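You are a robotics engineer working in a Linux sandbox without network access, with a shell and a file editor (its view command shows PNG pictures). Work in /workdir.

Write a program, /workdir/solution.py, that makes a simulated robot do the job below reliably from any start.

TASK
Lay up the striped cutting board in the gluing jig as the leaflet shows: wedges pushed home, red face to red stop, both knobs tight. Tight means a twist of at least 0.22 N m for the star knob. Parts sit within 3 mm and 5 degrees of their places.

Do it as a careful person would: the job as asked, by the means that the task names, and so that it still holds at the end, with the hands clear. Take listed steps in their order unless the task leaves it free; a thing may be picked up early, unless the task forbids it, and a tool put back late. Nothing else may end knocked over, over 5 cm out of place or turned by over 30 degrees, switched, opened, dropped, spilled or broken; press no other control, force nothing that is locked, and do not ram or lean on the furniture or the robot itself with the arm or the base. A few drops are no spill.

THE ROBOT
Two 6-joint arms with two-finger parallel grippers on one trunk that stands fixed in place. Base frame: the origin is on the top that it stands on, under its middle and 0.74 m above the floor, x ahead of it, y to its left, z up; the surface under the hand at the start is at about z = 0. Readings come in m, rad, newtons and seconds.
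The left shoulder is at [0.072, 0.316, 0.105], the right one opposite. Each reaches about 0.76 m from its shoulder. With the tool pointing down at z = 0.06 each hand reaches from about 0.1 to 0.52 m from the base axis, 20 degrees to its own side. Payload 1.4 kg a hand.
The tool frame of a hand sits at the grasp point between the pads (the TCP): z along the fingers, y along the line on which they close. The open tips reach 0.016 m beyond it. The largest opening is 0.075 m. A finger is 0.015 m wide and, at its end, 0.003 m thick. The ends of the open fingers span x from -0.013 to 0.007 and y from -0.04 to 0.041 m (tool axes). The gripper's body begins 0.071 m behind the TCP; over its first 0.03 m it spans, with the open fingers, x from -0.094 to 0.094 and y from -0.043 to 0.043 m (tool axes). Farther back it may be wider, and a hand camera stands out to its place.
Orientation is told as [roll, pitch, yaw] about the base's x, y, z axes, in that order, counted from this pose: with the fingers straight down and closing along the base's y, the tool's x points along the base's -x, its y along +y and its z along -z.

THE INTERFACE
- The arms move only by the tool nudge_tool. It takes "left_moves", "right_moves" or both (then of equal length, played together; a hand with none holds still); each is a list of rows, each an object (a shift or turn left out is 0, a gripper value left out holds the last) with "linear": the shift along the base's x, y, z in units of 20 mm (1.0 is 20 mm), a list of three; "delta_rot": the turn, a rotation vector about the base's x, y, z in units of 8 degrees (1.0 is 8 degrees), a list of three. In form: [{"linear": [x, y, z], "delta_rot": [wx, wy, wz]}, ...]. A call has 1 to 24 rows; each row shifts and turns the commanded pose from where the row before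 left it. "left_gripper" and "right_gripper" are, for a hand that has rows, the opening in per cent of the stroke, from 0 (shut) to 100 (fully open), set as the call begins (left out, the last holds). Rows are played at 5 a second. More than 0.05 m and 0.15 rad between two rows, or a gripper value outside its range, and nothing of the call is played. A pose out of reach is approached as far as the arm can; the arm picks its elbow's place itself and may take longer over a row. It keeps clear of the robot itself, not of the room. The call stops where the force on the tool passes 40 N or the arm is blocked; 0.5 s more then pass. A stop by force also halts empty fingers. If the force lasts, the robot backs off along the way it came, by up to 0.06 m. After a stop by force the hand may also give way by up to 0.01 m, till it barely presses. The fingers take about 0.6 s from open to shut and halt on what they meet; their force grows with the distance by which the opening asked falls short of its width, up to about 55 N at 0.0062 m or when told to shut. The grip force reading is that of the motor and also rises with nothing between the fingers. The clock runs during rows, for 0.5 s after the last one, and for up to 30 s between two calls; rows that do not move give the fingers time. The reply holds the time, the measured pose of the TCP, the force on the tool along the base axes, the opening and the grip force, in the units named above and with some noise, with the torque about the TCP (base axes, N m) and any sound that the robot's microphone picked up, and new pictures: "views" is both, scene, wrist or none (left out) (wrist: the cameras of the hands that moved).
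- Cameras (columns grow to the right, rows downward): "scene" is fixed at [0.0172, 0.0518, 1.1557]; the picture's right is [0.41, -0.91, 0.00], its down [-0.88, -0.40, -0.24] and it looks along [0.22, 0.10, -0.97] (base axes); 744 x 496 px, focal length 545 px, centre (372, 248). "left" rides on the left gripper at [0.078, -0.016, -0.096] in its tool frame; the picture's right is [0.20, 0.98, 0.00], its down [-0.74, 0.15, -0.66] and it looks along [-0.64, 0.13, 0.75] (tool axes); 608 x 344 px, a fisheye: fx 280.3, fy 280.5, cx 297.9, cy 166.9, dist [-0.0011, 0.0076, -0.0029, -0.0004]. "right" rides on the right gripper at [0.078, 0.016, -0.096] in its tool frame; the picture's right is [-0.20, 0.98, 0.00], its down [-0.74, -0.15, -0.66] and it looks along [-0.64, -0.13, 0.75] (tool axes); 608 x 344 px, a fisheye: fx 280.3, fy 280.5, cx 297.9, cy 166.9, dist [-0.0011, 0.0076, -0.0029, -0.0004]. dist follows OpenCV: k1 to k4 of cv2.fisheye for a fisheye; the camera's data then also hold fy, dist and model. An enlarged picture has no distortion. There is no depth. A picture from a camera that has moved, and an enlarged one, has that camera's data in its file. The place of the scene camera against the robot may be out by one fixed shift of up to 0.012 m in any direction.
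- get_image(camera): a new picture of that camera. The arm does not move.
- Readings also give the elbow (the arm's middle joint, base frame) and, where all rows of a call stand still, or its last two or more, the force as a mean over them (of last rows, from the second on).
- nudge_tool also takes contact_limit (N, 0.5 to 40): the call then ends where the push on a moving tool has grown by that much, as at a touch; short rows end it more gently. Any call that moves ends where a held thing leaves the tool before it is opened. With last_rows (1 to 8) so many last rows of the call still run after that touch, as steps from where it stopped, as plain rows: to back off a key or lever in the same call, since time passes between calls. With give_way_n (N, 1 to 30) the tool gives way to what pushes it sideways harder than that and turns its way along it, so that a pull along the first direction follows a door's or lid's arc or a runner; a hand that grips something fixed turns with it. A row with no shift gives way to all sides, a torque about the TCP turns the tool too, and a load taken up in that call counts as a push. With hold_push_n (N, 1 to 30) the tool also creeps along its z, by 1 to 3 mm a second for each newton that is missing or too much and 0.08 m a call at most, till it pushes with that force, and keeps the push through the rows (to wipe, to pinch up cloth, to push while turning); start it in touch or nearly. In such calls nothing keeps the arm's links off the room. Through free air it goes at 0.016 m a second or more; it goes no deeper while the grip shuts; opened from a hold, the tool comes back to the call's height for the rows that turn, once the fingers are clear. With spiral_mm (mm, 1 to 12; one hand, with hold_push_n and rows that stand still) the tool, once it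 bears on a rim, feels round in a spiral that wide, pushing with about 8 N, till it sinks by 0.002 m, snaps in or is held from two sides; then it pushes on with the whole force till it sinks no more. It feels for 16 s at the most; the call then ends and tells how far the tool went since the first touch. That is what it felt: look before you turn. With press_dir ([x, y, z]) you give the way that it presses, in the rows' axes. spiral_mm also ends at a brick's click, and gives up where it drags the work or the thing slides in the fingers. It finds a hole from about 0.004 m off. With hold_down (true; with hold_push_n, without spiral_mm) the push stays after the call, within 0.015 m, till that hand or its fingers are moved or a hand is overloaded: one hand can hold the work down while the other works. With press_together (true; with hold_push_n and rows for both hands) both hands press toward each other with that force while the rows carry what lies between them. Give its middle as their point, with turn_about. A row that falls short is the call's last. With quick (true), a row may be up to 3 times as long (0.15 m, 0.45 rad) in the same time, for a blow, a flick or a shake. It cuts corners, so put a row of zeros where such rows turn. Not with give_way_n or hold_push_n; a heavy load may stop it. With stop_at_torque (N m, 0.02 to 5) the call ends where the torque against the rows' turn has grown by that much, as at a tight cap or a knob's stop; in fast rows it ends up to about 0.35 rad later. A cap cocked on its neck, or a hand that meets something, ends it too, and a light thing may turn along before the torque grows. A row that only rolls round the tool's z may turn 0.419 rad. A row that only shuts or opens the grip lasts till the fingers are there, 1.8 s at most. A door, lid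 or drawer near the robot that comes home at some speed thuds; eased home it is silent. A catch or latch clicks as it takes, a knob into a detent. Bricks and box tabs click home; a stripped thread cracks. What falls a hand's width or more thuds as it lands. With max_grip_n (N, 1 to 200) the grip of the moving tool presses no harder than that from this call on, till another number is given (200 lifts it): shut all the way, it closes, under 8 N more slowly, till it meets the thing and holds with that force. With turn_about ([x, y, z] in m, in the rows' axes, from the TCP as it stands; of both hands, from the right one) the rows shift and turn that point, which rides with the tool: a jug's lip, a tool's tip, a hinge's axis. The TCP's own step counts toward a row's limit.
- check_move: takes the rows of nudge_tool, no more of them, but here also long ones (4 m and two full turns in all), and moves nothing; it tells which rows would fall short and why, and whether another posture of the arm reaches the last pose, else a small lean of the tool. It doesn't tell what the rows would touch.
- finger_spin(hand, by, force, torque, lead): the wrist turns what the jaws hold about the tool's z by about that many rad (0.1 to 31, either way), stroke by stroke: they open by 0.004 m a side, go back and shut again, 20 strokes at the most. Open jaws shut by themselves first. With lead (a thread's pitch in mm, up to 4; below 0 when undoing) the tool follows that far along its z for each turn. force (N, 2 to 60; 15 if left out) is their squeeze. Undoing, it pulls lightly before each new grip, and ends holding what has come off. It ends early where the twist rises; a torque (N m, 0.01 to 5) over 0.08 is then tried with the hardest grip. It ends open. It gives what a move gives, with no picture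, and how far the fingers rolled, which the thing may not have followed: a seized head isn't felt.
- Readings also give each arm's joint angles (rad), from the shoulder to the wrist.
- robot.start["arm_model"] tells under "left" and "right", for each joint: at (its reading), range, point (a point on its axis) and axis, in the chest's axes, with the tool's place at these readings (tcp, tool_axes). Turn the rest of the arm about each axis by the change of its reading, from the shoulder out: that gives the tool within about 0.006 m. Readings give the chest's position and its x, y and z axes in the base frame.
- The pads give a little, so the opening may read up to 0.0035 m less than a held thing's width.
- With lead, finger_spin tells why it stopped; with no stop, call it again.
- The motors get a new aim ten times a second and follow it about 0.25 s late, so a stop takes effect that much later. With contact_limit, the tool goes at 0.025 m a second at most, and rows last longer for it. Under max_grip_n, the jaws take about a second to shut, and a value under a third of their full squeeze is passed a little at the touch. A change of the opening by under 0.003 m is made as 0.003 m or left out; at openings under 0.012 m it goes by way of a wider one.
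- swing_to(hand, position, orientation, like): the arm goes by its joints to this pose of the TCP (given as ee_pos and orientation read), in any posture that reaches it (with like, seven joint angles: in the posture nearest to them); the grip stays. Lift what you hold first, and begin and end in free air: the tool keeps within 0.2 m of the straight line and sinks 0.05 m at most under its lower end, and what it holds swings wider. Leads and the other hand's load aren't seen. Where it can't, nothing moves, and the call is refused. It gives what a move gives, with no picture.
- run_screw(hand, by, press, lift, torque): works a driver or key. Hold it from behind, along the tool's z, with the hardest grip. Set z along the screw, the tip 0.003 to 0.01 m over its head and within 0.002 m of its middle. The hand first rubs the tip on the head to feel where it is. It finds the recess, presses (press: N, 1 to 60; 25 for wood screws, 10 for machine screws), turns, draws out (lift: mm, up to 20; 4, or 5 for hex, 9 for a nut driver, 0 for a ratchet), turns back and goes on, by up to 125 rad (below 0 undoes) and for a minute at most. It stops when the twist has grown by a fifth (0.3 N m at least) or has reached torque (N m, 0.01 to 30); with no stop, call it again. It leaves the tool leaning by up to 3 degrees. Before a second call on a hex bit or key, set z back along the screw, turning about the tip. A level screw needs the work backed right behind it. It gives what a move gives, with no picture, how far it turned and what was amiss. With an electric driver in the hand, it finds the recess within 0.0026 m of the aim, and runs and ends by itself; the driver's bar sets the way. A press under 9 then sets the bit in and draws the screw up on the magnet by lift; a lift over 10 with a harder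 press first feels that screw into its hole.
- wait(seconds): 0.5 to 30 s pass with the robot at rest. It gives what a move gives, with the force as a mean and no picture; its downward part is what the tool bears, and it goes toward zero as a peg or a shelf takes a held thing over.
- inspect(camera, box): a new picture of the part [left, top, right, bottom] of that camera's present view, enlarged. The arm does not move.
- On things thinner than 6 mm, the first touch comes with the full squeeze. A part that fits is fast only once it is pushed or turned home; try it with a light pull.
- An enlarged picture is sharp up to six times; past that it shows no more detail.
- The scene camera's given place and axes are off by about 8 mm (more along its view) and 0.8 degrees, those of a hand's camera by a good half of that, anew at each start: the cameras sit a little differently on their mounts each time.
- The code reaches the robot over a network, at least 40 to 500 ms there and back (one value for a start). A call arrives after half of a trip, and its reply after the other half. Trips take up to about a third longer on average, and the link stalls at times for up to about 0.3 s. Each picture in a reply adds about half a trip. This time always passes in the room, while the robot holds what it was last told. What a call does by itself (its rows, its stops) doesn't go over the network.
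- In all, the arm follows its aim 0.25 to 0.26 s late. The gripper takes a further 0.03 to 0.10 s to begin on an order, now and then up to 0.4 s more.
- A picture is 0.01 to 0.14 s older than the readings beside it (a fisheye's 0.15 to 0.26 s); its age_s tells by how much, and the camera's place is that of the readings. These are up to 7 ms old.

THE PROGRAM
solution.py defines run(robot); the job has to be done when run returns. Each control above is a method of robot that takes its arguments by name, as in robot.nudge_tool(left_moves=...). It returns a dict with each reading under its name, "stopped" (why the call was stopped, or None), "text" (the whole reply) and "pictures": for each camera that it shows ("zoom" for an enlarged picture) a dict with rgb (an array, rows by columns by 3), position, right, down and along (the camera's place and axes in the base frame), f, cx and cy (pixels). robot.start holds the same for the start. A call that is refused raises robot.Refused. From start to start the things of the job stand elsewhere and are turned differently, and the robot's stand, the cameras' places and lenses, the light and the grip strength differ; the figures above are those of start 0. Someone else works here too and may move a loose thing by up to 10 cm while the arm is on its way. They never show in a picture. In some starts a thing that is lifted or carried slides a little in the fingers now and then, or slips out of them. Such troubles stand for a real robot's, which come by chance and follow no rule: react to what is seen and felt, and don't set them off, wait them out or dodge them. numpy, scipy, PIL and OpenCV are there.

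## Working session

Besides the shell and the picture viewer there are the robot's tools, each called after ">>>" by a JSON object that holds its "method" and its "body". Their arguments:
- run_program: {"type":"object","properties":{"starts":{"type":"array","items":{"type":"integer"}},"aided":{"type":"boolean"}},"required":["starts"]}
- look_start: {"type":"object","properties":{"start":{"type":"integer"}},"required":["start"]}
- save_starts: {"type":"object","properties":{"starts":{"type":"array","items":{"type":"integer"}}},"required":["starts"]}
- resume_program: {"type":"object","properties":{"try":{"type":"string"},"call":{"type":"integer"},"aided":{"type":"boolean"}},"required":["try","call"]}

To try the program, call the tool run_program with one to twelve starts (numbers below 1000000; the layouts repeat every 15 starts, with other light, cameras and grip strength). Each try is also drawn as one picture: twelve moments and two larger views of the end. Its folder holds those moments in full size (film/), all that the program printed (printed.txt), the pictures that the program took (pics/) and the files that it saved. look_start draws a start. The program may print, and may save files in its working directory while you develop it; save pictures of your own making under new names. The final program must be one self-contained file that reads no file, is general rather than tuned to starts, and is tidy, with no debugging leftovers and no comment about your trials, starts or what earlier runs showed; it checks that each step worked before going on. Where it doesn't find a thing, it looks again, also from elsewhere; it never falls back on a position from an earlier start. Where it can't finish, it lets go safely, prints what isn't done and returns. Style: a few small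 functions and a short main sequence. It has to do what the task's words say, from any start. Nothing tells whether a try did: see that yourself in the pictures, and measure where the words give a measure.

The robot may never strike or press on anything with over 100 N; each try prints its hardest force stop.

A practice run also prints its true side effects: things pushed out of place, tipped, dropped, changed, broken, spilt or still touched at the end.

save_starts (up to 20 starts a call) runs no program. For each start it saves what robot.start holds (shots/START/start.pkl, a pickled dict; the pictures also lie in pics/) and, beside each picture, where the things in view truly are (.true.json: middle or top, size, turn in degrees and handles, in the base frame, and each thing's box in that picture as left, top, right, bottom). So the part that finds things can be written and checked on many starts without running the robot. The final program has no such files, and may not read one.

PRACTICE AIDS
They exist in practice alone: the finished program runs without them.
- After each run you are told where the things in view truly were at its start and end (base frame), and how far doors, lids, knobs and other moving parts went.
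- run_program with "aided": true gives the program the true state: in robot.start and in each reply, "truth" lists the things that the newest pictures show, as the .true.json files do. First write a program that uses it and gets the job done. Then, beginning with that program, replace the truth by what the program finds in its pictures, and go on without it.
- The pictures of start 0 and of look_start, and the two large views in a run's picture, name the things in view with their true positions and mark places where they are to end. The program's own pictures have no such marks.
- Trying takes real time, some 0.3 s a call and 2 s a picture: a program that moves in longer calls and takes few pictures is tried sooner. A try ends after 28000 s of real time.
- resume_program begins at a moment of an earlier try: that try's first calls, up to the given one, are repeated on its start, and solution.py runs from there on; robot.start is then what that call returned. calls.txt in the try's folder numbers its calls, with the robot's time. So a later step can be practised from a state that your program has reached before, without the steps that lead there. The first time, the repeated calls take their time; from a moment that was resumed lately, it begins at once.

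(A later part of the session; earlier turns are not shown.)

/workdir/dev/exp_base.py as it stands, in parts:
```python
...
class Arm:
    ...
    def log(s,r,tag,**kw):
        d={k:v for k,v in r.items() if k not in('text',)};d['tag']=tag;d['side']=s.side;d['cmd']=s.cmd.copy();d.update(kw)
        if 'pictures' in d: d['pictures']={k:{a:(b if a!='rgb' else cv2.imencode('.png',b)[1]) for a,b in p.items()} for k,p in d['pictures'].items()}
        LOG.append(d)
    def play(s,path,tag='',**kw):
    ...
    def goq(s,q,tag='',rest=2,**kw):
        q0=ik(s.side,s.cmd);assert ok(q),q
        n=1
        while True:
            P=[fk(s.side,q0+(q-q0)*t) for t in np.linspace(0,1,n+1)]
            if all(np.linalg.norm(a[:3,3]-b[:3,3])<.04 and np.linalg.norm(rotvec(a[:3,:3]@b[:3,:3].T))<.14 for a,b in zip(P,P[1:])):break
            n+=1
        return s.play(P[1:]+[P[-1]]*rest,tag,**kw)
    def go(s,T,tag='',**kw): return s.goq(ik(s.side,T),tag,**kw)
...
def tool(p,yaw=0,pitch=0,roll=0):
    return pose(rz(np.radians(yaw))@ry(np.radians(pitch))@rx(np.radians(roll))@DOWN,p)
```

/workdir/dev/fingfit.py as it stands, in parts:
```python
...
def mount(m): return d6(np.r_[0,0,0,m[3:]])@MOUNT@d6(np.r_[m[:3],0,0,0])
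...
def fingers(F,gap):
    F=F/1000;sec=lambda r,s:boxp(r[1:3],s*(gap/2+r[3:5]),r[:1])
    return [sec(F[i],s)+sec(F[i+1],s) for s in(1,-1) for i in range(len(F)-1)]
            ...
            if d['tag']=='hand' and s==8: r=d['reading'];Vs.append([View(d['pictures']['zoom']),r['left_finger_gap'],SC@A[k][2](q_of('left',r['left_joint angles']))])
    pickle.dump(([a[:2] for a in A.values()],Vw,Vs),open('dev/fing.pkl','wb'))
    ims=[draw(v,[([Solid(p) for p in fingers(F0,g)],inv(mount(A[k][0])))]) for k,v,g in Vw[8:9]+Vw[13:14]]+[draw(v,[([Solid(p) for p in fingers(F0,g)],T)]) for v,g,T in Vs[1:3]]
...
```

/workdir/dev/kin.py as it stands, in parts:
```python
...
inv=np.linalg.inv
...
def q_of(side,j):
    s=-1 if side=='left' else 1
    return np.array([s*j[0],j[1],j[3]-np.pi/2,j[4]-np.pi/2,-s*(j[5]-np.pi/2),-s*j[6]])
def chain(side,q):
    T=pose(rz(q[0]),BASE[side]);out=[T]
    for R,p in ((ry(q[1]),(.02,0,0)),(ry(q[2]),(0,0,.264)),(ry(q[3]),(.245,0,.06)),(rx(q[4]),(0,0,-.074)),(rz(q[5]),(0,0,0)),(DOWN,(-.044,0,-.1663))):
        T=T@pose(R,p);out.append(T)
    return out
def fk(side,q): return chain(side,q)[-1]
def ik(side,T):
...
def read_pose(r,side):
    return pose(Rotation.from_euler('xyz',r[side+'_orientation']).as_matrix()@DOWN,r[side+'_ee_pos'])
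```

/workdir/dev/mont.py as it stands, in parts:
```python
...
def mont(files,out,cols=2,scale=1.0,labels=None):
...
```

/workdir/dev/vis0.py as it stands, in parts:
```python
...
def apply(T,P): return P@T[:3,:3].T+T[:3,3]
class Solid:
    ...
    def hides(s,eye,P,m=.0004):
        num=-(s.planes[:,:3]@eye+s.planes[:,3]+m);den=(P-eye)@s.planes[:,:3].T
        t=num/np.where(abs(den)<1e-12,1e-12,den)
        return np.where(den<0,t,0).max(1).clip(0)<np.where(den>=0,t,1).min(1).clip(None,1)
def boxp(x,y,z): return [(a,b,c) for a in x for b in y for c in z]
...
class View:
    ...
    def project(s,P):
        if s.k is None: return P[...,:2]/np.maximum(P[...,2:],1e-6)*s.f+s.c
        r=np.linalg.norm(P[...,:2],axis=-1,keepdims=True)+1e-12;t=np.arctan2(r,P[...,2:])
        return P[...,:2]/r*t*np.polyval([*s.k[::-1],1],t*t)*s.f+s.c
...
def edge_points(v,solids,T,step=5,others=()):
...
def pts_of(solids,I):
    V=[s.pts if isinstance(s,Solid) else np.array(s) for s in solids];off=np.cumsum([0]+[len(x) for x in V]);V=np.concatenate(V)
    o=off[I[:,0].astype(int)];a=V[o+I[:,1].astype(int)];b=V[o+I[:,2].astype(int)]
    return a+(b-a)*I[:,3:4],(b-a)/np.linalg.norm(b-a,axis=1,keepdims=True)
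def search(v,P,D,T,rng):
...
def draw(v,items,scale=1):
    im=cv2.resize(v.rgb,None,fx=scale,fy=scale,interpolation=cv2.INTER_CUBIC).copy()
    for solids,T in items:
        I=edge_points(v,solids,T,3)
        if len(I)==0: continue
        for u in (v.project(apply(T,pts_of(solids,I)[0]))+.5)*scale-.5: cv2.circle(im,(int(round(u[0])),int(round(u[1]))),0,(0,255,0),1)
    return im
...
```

View /workdir/dev/m1.png

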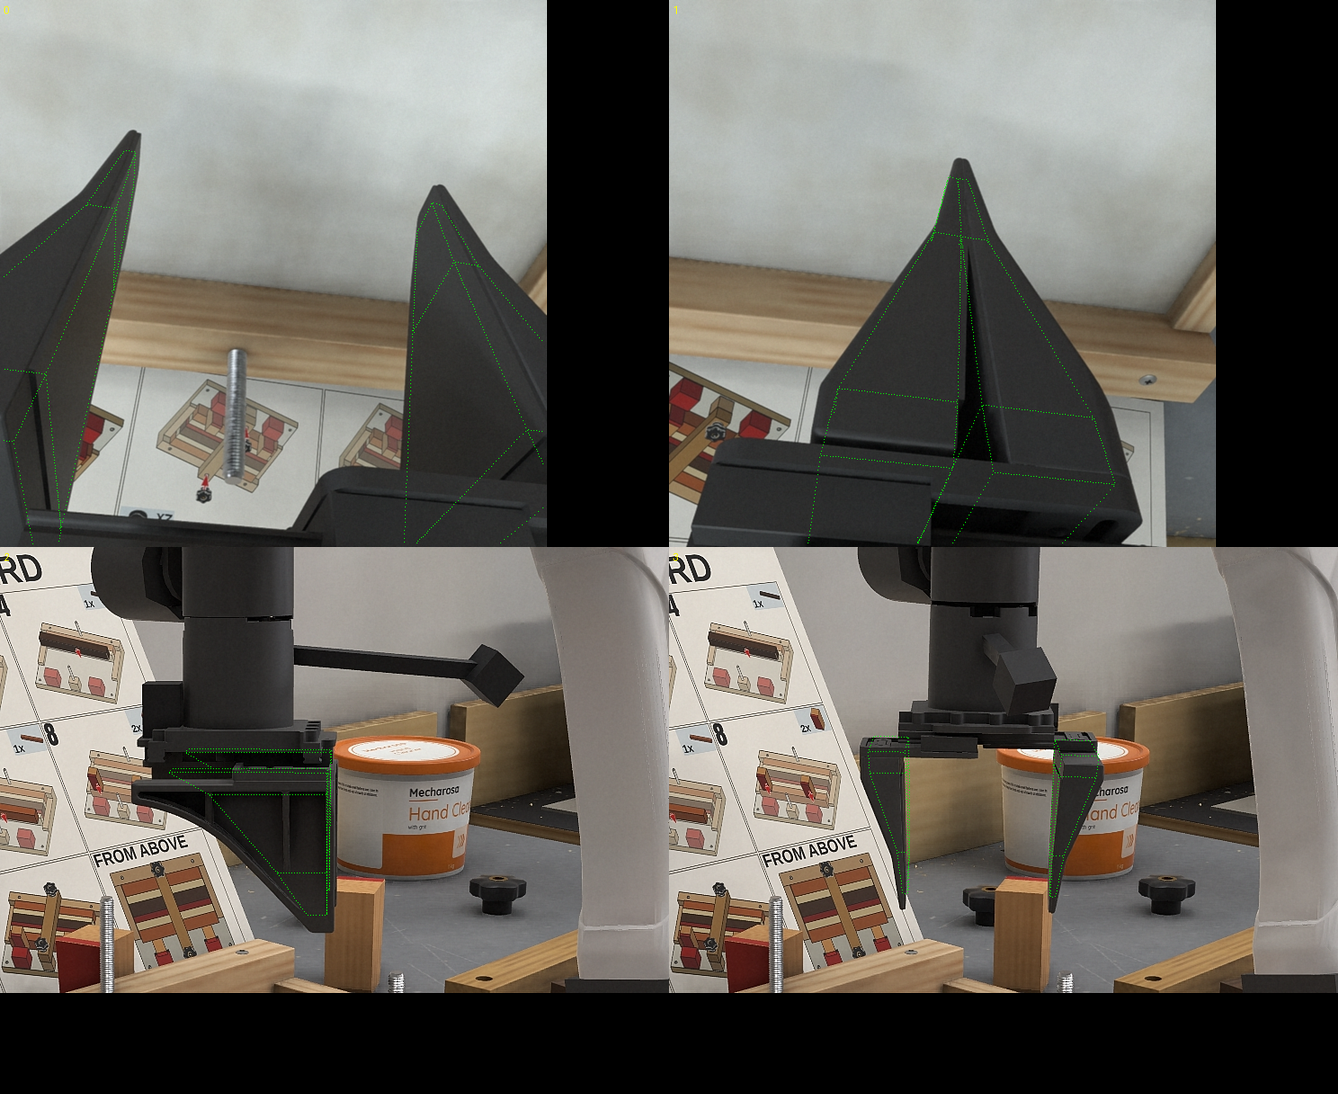

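```bash
cd /workdir; cat > dev/fingfit2.py <<'E'
from fingfit import *
A,Vw,Vs=pickle.load(open('dev/fing.pkl','rb'))
F=np.array([[16,5,-6,0,2.3],[-10,5,-25,0,6.5],[-49,5,-56,2,21],[-58,5,-75,3,22]],float);Fp=F.copy()
ms=[a[0].copy() for a in A];TS=[T for v,g,T in Vs]
BODY=Solid(boxp((-.09,.006),(-.07,.07),(-.1,-.055)))
def outline(v,S,T):
    I=edge_points(v,S,T,3,[BODY]);I=I[I[:,4]>0];P,D=pts_of(S,I);eye=inv(T)[:3,3];far=eye+(P-eye)*3
    k=np.ones(len(P),bool)
    for s in S+[BODY]: k&=~s.hides(eye,far,.00015)
    return I[k]
for r in(6,5,4,3,2,2):
    obs=[]
    for k,v,g in Vw+[(i+10,v,g) for i,(v,g,T) in enumerate(Vs)]:
        T=inv(mount(ms[k])) if k<10 else TS[k-10];S=[Solid(p) for p in fingers(F,g)];I=outline(v,S,T);uv,n,w=search(v,*pts_of(S,I),T,r);m=w>8;obs.append((k,v,g,I[m],uv[m],n[m]))
    def res(x):
        f=x[:20].reshape(4,5);r=[(f-Fp).ravel()/3,[(f[0,3])*30,(f[0,0]-16)*1]]
        for k in range(3): r.append((x[20+6*k:26+6*k]-A[k][0])/A[k][1]*2)
        for k,v,g,I,uv,n in obs:
            T=inv(mount(x[20+6*k:26+6*k])) if k<10 else TS[k-10]@d6(x[38+6*(k-10):][:6])
            r.append(((v.project(apply(T,pts_of(fingers(f,g),I)[0]))-uv)*n).sum(1)*.5)
        r.append(x[38:]/np.tile([.01]*3+[.003]*3,4))
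        return np.concatenate(r)
    o=least_squares(res,np.r_[F.ravel(),*ms,np.zeros(24)],loss='soft_l1',f_scale=.5,x_scale='jac');x=o.x;F=x[:20].reshape(4,5);ms=x[20:38].reshape(3,6);TS=[T@d6(x[38+6*i:][:6]) for i,T in enumerate(TS)]
print(F,np.median(abs(o.fun))*2)
for m,a in zip(ms,A): print(m*([57.3]*3+[1000]*3),a[0]*([57.3]*3+[1000]*3))
ims=[draw(v,[([Solid(p) for p in fingers(F,g)],inv(mount(ms[k])))]) for k,v,g in Vw[8:9]+Vw[13:14]]+[draw(v,[([Solid(p) for p in fingers(F,g)],T)])[:,100:] for (v,g,_),T in list(zip(Vs,TS))[1:3]]
mont(ims,'dev/m1.png',2,.9)
E
time python3 dev/fingfit2.py
```

```text
[[ 13.74   7.02  -5.25  -0.45   1.99]
 [-14.37   8.15 -30.39   0.57   6.31]
 [-49.98   9.24 -59.87   2.52  20.57]
 [-56.47   6.15 -75.38   2.87  24.23]] 0.41882987420008977
[-0.1  -0.42  0.16 -8.75  4.39 10.84] [-0.1   0.08  0.05 -8.72  3.45 11.67]
[ 0.07 -0.51  0.02 -0.   -3.4  -5.71] [ 0.06  0.03  0.05 -0.51 -4.61 -8.21]
[-0.3  -0.52  0.17  2.36  1.63 -9.76] [-0.3   0.    0.05  2.39  0.49 -9.84]
real	0m22.790s
user	0m27.986s
sys	0m0.184s
```

View /workdir/dev/m1.png

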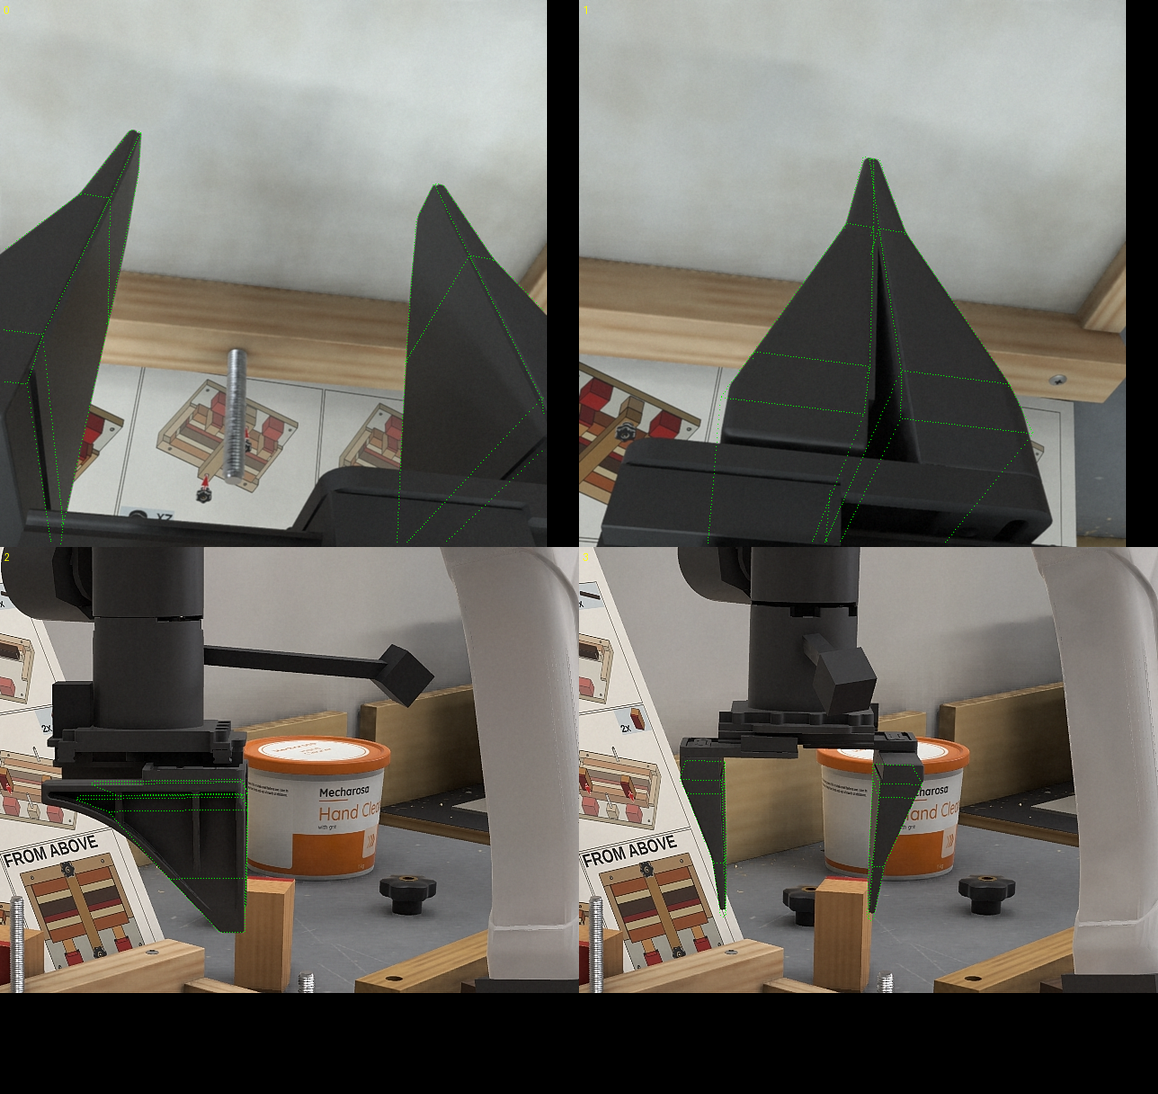

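```bash
cd /workdir
cat > dev/lag.py <<'E'
from kin import *
np.set_printoptions(precision=2,suppress=True,linewidth=170)
for s in(14,4,8):
    LOG=[d for d in pickle.load(open(f'runs/005_start{s}/log.pkl','rb')) if 'left_joint angles' in d and d['side']=='left']
    q=np.array([q_of('left',d['left_joint angles']) for d in LOG]);c=np.array([ik('left',d['cmd']) for d in LOG]);dq=np.diff(q,axis=0);lag=np.degrees(c-q)[1:]
    print(s)
    for j in range(6):
        print(' ',j,'+',lag[dq[:,j]>.03,j][:11],'\n     -',lag[dq[:,j]<-.03,j][:11])
E
python3 dev/lag.py
```

```text
14
  0 + [ 0.44  0.19  0.26 -0.3  -0.23  0.57  0.33  0.77  0.85  0.41  0.5 ] 
     - [ 0.06 -0.    0.11  0.03 -0.37 -0.2  -0.41 -0.37 -0.56 -0.03 -0.04]
  1 + [0.9  0.41 0.5  0.08 0.83 1.04 1.39 0.62 0.1  0.49 0.56] 
     - [-0.52 -0.95 -0.42 -0.52 -0.88 -0.36 -0.88 -0.39 -0.57 -0.15 -1.72]
  2 + [0.68 0.84 0.4  0.98 0.99 0.71 0.02 0.72 0.43 1.16 0.7 ] 
     - [-1.34 -0.85 -0.61 -0.72 -0.69 -0.18 -1.62 -1.44 -1.57 -0.83 -0.4 ]
  3 + [1.06 0.33 0.37 1.12 0.6  0.79 0.24 0.13 0.24 0.28 0.45] 
     - [-0.27 -0.56 -0.29 -0.68 -0.28 -0.1  -0.58 -0.55 -0.5  -0.72]
  4 + [0.91 0.66 0.6  0.99 0.42 0.78 0.37 0.44 0.46 0.5  0.79] 
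     - [-0.78 -0.71 -0.71 -0.84 -0.85 -0.36 -0.73 -0.64 -0.99 -1.   -0.41]
  5 + [0.28 0.45 0.39 0.83 0.77 1.26 0.84 0.9  0.2  0.5  0.61] 
     - [-0.69 -0.73 -0.49 -0.44 -0.72 -0.92 -1.2  -0.8  -1.01 -0.58 -0.06]
4
  0 + [0.16 0.59 0.26 0.85 0.17 0.68 0.73 0.72 0.68 0.59 0.5 ] 
     - [-0.17  0.06  0.06 -0.37 -0.35 -0.31 -0.2   0.22 -0.25 -0.33 -0.44]
  1 + [0.9  0.7  0.61 0.19 0.6  0.69 0.7  0.51 0.32 0.6  0.74] 
     - [-0.4  -0.72 -0.36 -0.41 -0.2  -0.71 -0.62 -0.29 -0.27 -1.09 -0.79]
  2 + [0.56 0.52 0.98 0.47 0.65 0.84 0.66 0.64 0.3 ] 
     - [-0.86 -1.21 -1.13 -0.73 -1.   -0.86 -0.98 -0.94 -1.09 -0.77 -0.83]
  3 + [0.69 0.68 0.27 0.48 0.72 0.6  0.39 0.24 0.42 0.19 0.68] 
     - [-0.38 -0.58 -0.91 -0.45 -0.5  -0.75 -0.6  -0.67 -0.44]
  4 + [0.91 1.06 0.49 0.76 0.42 0.78 0.88 0.5  0.75 0.9  0.9 ] 
     - [-0.38 -0.53 -0.59 -0.73 -0.97 -1.02 -0.81 -0.71 -0.71 -0.58]
  5 + [0.57 0.68 0.79 0.6  0.66 0.46 0.27 0.26 0.72 0.21 0.5 ] 
     - [-0.74 -1.02 -0.6  -0.55 -1.01 -0.92 -0.8  -1.03 -0.84 -0.81 -0.74]
8
  0 + [ 0.4   0.04  1.16  0.09  0.51 -0.23  0.28  1.    0.45  0.53  0.5 ] 
     - [-0.4   0.11  0.03 -0.47 -0.37 -0.37 -0.18 -0.48 -0.56 -0.44 -0.04]
  1 + [0.61 0.87 1.3  0.76 0.83 0.92 1.1  0.74 0.5  0.32 0.56] 
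     - [-0.92 -0.95 -0.25 -0.41 -0.25 -0.42 -0.5  -0.29 -0.32 -1.09 -0.79]
  2 + [0.68 0.67 0.35 0.58 0.76 0.65 0.84 0.94 0.41 0.47] 
     - [-1.1  -1.02 -1.42 -0.37 -0.69 -1.38 -1.22 -1.04 -1.57 -1.23 -0.8 ]
  3 + [0.88 0.56 0.37 0.49 0.49 0.79 0.58 0.25 0.36 0.62 0.45] 
     - [ 0.13 -0.56 -0.69 -0.51 -0.4  -0.39 -0.75 -0.32 -0.78 -0.55]
  4 + [0.91 0.77 0.49 0.87 0.83 0.66 0.66 0.44 0.46 0.79 0.79] 
     - [-0.61 -0.93 -0.48 -0.56 -0.74 -0.48 -0.73 -0.93 -0.71 -0.82 -0.81]
  5 + [ 0.79  0.39  1.08  0.94  0.66  0.46  1.07  1.07  0.72 -0.3   0.27] 
     - [-0.86 -1.42 -0.49 -0.44 -0.84 -1.1  -1.2  -0.63 -0.61 -0.87 -1.15]
```

```bash
cd /workdir; cat > dev/e4.py <<'E'
def run(robot):
    L=Arm(robot,'left');f=open('out.txt','w')
    import builtins,functools
    pr=functools.partial(builtins.print,file=f);globals()['print']=lambda *a,**k:None
    np.set_printoptions(precision=2,suppress=True,linewidth=170)
    Q=lambda:ik('left',read_pose(L.r,'left'))
    L.go(tool((.34,.23,.13),-90,0,0),'a',rest=4)
    c=ik('left',L.cmd);q0=Q()
    for d in [.2]*11+[-.2]*14:
        c=c+np.radians(d);L.play([fk('left',c)]*2);pr('stair',np.degrees(c-q0),np.degrees(Q()-q0))
    rng=np.random.default_rng(0)
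    for k in range(4):
        T=tool(np.array([.34,.23,.13])+rng.uniform(-.02,.02,3),-90+rng.uniform(-10,10));t=ik('left',T);c=t.copy()
        if k<2: L.goq(c,rest=2)
        else:
            L.goq(c,rest=0);L.play([fk('left',c+np.radians(a)*(-1)**i) for i,a in enumerate(np.linspace(2.,.3,12))]+[T]*2)
        for i in range(5):
            e=t-Q();pr('servo',k,np.degrees(e),(T[:3,3]-fk('left',Q())[:3,3])*1000);c+=e;L.play([fk('left',c)]*2)
    f.close()
E
cat dev/kin.py dev/exp_base.py dev/e4.py > solution.py
```

```text
(no output)
```

>>> {"method": "run_program", "body": {"starts": [14]}}

```text
start 14: the program crashed; ended at 58 s after 40 calls; force stops 0; side effects: none; picture: runs/006_start14/film.png
truly, at the start (base frame, m): cherry strip middle [0.377, 0.558, 0.015], turned -85.0 degrees; maple strip middle [0.237, -0.07, 0.015], turned -91.0 degrees; walnut strip middle [0.281, -0.053, 0.015], turned -91.0 degrees; padauk strip middle [0.141, 0.367, 0.015], turned 83.0 degrees; maple strip middle [0.444, 0.544, 0.015], turned -85.0 degrees; cherry strip middle [0.291, 0.562, 0.015], turned -92.0 degrees; wedge middle [0.184, 0.114, 0.033], turned -154.0 degrees; wedge middle [0.539, -0.09, 0.033], turned -137.0 degrees; oak caul middle [0.501, -0.008, 0.013], turned -98.0 degrees; star knob middle [0.167, 0.042, 0.012], turned -45.0 degrees; star knob middle [0.374, -0.146, 0.012], turned -131.0 degrees; lid middle [0.637, -0.26, 0.088], turned -90.0 degrees; hand cleaner tub middle [0.637, -0.26, 0.045], turned -90.0 degrees
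truly, at the end (base frame, m): cherry strip middle [0.377, 0.558, 0.015], turned -85.0 degrees; maple strip middle [0.237, -0.07, 0.015], turned -91.0 degrees; walnut strip middle [0.281, -0.053, 0.015], turned -91.0 degrees; padauk strip middle [0.141, 0.367, 0.015], turned 83.0 degrees; maple strip middle [0.444, 0.544, 0.015], turned -85.0 degrees; cherry strip middle [0.291, 0.562, 0.015], turned -92.0 degrees; wedge middle [0.184, 0.114, 0.033], turned -154.0 degrees; wedge middle [0.539, -0.09, 0.033], turned -137.0 degrees; oak caul middle [0.501, -0.008, 0.013], turned -98.0 degrees; star knob middle [0.167, 0.042, 0.012], turned -45.0 degrees; star knob middle [0.374, -0.146, 0.012], turned -131.0 degrees; lid middle [0.637, -0.26, 0.088], turned -90.0 degrees; leaflet middle [0.591, 0.271, 0.133], turned -86.0 degrees; hand cleaner tub middle [0.637, -0.26, 0.045], turned -90.0 degrees
Traceback (most recent call last):
  File "solution.py", line 89, in run
    L.goq(c,rest=0);L.play([fk('left',c+np.radians(a)*(-1)**i) for i,a in enumerate(np.linspace(2.,.3,12))]+[T]*2)
                    ~~~~~~^^^^^^^^^^^^^^^^^^^^^^^^^^^^^^^^^^^^^^^^^^^^^^^^^^^^^^^^^^^^^^^^^^^^^^^^^^^^^^^^^^^^^^^^
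  File "solution.py", line 53, in play
    s.r=s.robot.nudge_tool(**{s.side+'_moves':rows[i:i+24]},**k)
        ~~~~~~~~~~~~~~~~~~^^^^^^^^^^^^^^^^^^^^^^^^^^^^^^^^^^^^^^
Refused: row 2 steps farther than a row can; nothing moved
```

```bash
cd /workdir; cat runs/006_start14/out.txt
```

```text
stair [ 0.56 -1.39  1.5   0.33  0.58 -0.66] [ 0.13 -0.05  0.48 -0.04  0.02 -0.01]
stair [ 0.76 -1.19  1.7   0.53  0.78 -0.46] [ 0.19 -0.    0.63  0.17  0.28 -0.08]
stair [ 0.96 -0.99  1.9   0.73  0.98 -0.26] [ 0.44 -0.06  1.02  0.3   0.64 -0.02]
stair [ 1.16 -0.79  2.1   0.93  1.18 -0.06] [ 0.91 -0.1   1.19  0.59  0.6  -0.09]
stair [ 1.36 -0.59  2.3   1.13  1.38  0.14] [ 0.98 -0.13  1.59  0.85  0.76 -0.03]
stair [ 1.56 -0.39  2.5   1.33  1.58  0.34] [ 1.02 -0.09  1.74  0.87  1.23  0.13]
stair [ 1.76 -0.19  2.7   1.53  1.78  0.54] [ 1.44 -0.15  2.34  0.86  1.31  0.18]
stair [1.96 0.01 2.9  1.73 1.98 0.74] [ 1.71 -0.12  2.68  0.93  1.31  0.16]
stair [2.16 0.21 3.1  1.93 2.18 0.94] [ 1.89 -0.1   2.68  1.38  1.53  0.35]
stair [2.36 0.41 3.3  2.13 2.38 1.14] [ 2.04 -0.16  2.82  1.52  1.86  0.58]
stair [2.56 0.61 3.5  2.33 2.58 1.34] [ 2.21 -0.01  2.83  1.84  2.06  0.96]
stair [2.36 0.41 3.3  2.13 2.38 1.14] [ 2.16 -0.08  2.94  1.91  2.13  1.13]
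stair [2.16 0.21 3.1  1.93 2.18 0.94] [ 2.06 -0.06  2.92  1.91  2.13  1.12]
stair [1.96 0.01 2.9  1.73 1.98 0.74] [ 2.01 -0.07  2.88  1.95  2.14  1.05]
stair [ 1.76 -0.19  2.7   1.53  1.78  0.54] [ 2.   -0.06  2.88  1.96  2.01  1.  ]
stair [ 1.56 -0.39  2.5   1.33  1.58  0.34] [ 1.9  -0.09  2.88  1.92  2.05  0.81]
stair [ 1.36 -0.59  2.3   1.13  1.38  0.14] [ 1.66 -0.1   2.8   1.38  2.02  0.78]
stair [ 1.16 -0.79  2.1   0.93  1.18 -0.06] [ 1.44 -0.06  2.72  1.36  1.61  0.69]
stair [ 0.96 -0.99  1.9   0.73  0.98 -0.26] [ 1.11 -0.05  2.31  1.29  1.57  0.6 ]
stair [ 0.76 -1.19  1.7   0.53  0.78 -0.46] [ 0.95 -0.23  2.43  0.76  1.42  0.05]
stair [ 0.56 -1.39  1.5   0.33  0.58 -0.66] [ 0.65 -0.12  2.29  0.85  1.27 -0.01]
stair [ 0.36 -1.59  1.3   0.13  0.38 -0.86] [ 0.64 -0.34  1.88  0.68  0.87 -0.21]
stair [ 0.16 -1.79  1.1  -0.07  0.18 -1.06] [ 0.62 -0.72  1.72  0.54  0.54 -0.44]
stair [-0.04 -1.99  0.9  -0.27 -0.02 -1.26] [-0.06 -0.79  1.7   0.36  0.66 -0.5 ]
stair [-0.24 -2.19  0.7  -0.47 -0.22 -1.46] [-0.05 -0.95  1.18  0.35  0.33 -0.8 ]
servo 0 [-0.16 -0.02  0.52 -0.49  0.   -0.79] [ 0.18 -0.81 -2.16]
servo 0 [-0.06 -0.1   0.13 -0.14  0.03  0.08] [-0.12 -0.21 -0.06]
servo 0 [-0.07 -0.01  0.09  0.06  0.08  0.32] [-0.82  0.19 -0.26]
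servo 0 [ 0.02 -0.02 -0.13  0.17  0.11  0.29] [-0.22  0.49  0.74]
servo 0 [ 0.26  0.   -0.46  0.46  0.    0.28] [0.28 1.29 2.04]
servo 1 [ 0.3   0.5  -0.43  0.35 -0.05  0.29] [ 0.53  1.21 -0.53]
servo 1 [ 0.06  0.25 -0.26  0.27  0.02  0.25] [-0.07  0.31 -0.03]
servo 1 [-0.13  0.02 -0.03  0.02  0.    0.15] [-0.17 -0.69  0.07]
servo 1 [-0.14 -0.02  0.05 -0.14  0.04  0.04] [ 0.23 -0.69 -0.13]
servo 1 [-0.11 -0.05  0.09 -0.14  0.04 -0.1 ] [ 0.23 -0.49 -0.13]
```

```bash
cd /workdir
cat > dev/stiff.py <<'E'
from kin import *
np.set_printoptions(precision=2,suppress=True,linewidth=170)
AX=[2,1,1,1,0,2]
for s in(14,4,8):
    LOG=[d for d in pickle.load(open(f'runs/005_start{s}/log.pkl','rb')) if 'left_joint angles' in d and d['side']=='left'][1:]
    X=[];Y=[]
    for d in LOG:
        q=q_of('left',d['left_joint angles']);ch=chain('left',q);p=ch[-1][:3,3]
        Y.append([ch[j][:3,AX[j]]@(np.cross(p-ch[j][:3,3],d['left_contact_force'])+d['left_moment']) for j in range(6)]);X.append(ik('left',d['cmd'])-q)
    X=np.array(X);Y=np.array(Y)
    print(s,np.array([np.polyfit(X[:,j],Y[:,j],1)[0] for j in range(6)]),np.array([np.corrcoef(X[:,j],Y[:,j])[0,1] for j in range(6)]),Y.std(0))
E
python3 dev/stiff.py
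```

```text
14 [ -8.98  16.78 -73.34  30.6    1.67  -2.89] [-0.19  0.73 -0.9   0.4   0.14 -0.25] [0.3  0.34 1.23 0.81 0.13 0.12]
4 [-28.22  25.78 -83.81  21.88  -0.96  -5.44] [-0.6   0.75 -0.92  0.24 -0.07 -0.46] [0.31 0.39 1.24 0.8  0.17 0.12]
8 [-13.91  17.27 -81.39  36.45  -1.91  -2.44] [-0.33  0.61 -0.88  0.39 -0.13 -0.27] [0.33 0.38 1.25 0.82 0.17 0.11]
```

```bash
cd /workdir; ls -la . dev runs
```

```text
.:
total 40
drwxr-xr-x  7 agent agent 4096 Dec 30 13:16 .
drwxr-xr-x 22 root  root  4096 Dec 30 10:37 ..
drwxr-xr-x  2 agent agent 4096 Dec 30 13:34 dev
drwxr-xr-x  2 agent agent 4096 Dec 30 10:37 pics
drwxr-xr-x 11 agent agent 4096 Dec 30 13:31 runs
drwxr-xr-x 17 agent agent 4096 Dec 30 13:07 shots
-rw-r--r--  1 agent agent 4762 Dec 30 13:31 solution.py
drwxr-xr-x  3 agent agent 4096 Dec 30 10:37 start0

dev:
total 122568
drwxr-xr-x 2 agent agent      4096 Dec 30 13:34 .
drwxr-xr-x 7 agent agent      4096 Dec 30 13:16 ..
-rw-r--r-- 1 agent agent     55897 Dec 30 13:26 campose.pkl
-rw-r--r-- 1 agent agent      2626 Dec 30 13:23 campose.py
-rw-r--r-- 1 agent agent      2339 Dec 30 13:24 campose2.py
-rw-r--r-- 1 agent agent       916 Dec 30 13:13 e1.py
-rw-r--r-- 1 agent agent       804 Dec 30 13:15 e2.py
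-rw-r--r-- 1 agent agent      1802 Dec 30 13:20 e3.py
-rw-r--r-- 1 agent agent       992 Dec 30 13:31 e4.py
-rw-r--r-- 1 agent agent      1728 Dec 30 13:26 errmodel.py
-rw-r--r-- 1 agent agent      1645 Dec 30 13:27 errmodel2.py
-rw-r--r-- 1 agent agent      2025 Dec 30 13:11 exp_base.py
-rw-r--r-- 1 agent agent 119295818 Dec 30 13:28 fing.pkl
-rw-r--r-- 1 agent agent      2219 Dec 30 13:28 fingfit.py
-rw-r--r-- 1 agent agent      1763 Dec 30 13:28 fingfit2.py
-rw-r--r-- 1 agent agent      4746 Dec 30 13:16 jigfit.py
-rw-r--r-- 1 agent agent      1745 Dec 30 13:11 kin.py
-rw-r--r-- 1 agent agent       501 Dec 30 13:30 lag.py
-rw-r--r-- 1 agent agent   1542449 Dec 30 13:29 m1.png
-rw-r--r-- 1 agent agent   2181491 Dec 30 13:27 m2.png
-rw-r--r-- 1 agent agent   2333951 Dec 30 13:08 m3.png
-rw-r--r-- 1 agent agent       808 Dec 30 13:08 mont.py
-rw-r--r-- 1 agent agent      2231 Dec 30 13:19 scale.py
-rw-r--r-- 1 agent agent       684 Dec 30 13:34 stiff.py
-rw-r--r-- 1 agent agent      4154 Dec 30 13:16 vis0.py

runs:
total 44
drwxr-xr-x 11 agent agent 4096 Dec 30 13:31 .
drwxr-xr-x  7 agent agent 4096 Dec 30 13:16 ..
drwxr-xr-x  4 agent agent 4096 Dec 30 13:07 002_start0
drwxr-xr-x  4 agent agent 4096 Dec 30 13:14 003_start0
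drwxr-xr-x  4 agent agent 4096 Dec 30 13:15 004_start14
drwxr-xr-x  4 agent agent 4096 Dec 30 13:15 004_start4
drwxr-xr-x  4 agent agent 4096 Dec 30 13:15 004_start8
drwxr-xr-x  4 agent agent 4096 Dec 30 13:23 005_start14
drwxr-xr-x  4 agent agent 4096 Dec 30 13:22 005_start4
drwxr-xr-x  4 agent agent 4096 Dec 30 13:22 005_start8
drwxr-xr-x  4 agent agent 4096 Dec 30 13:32 006_start14
```

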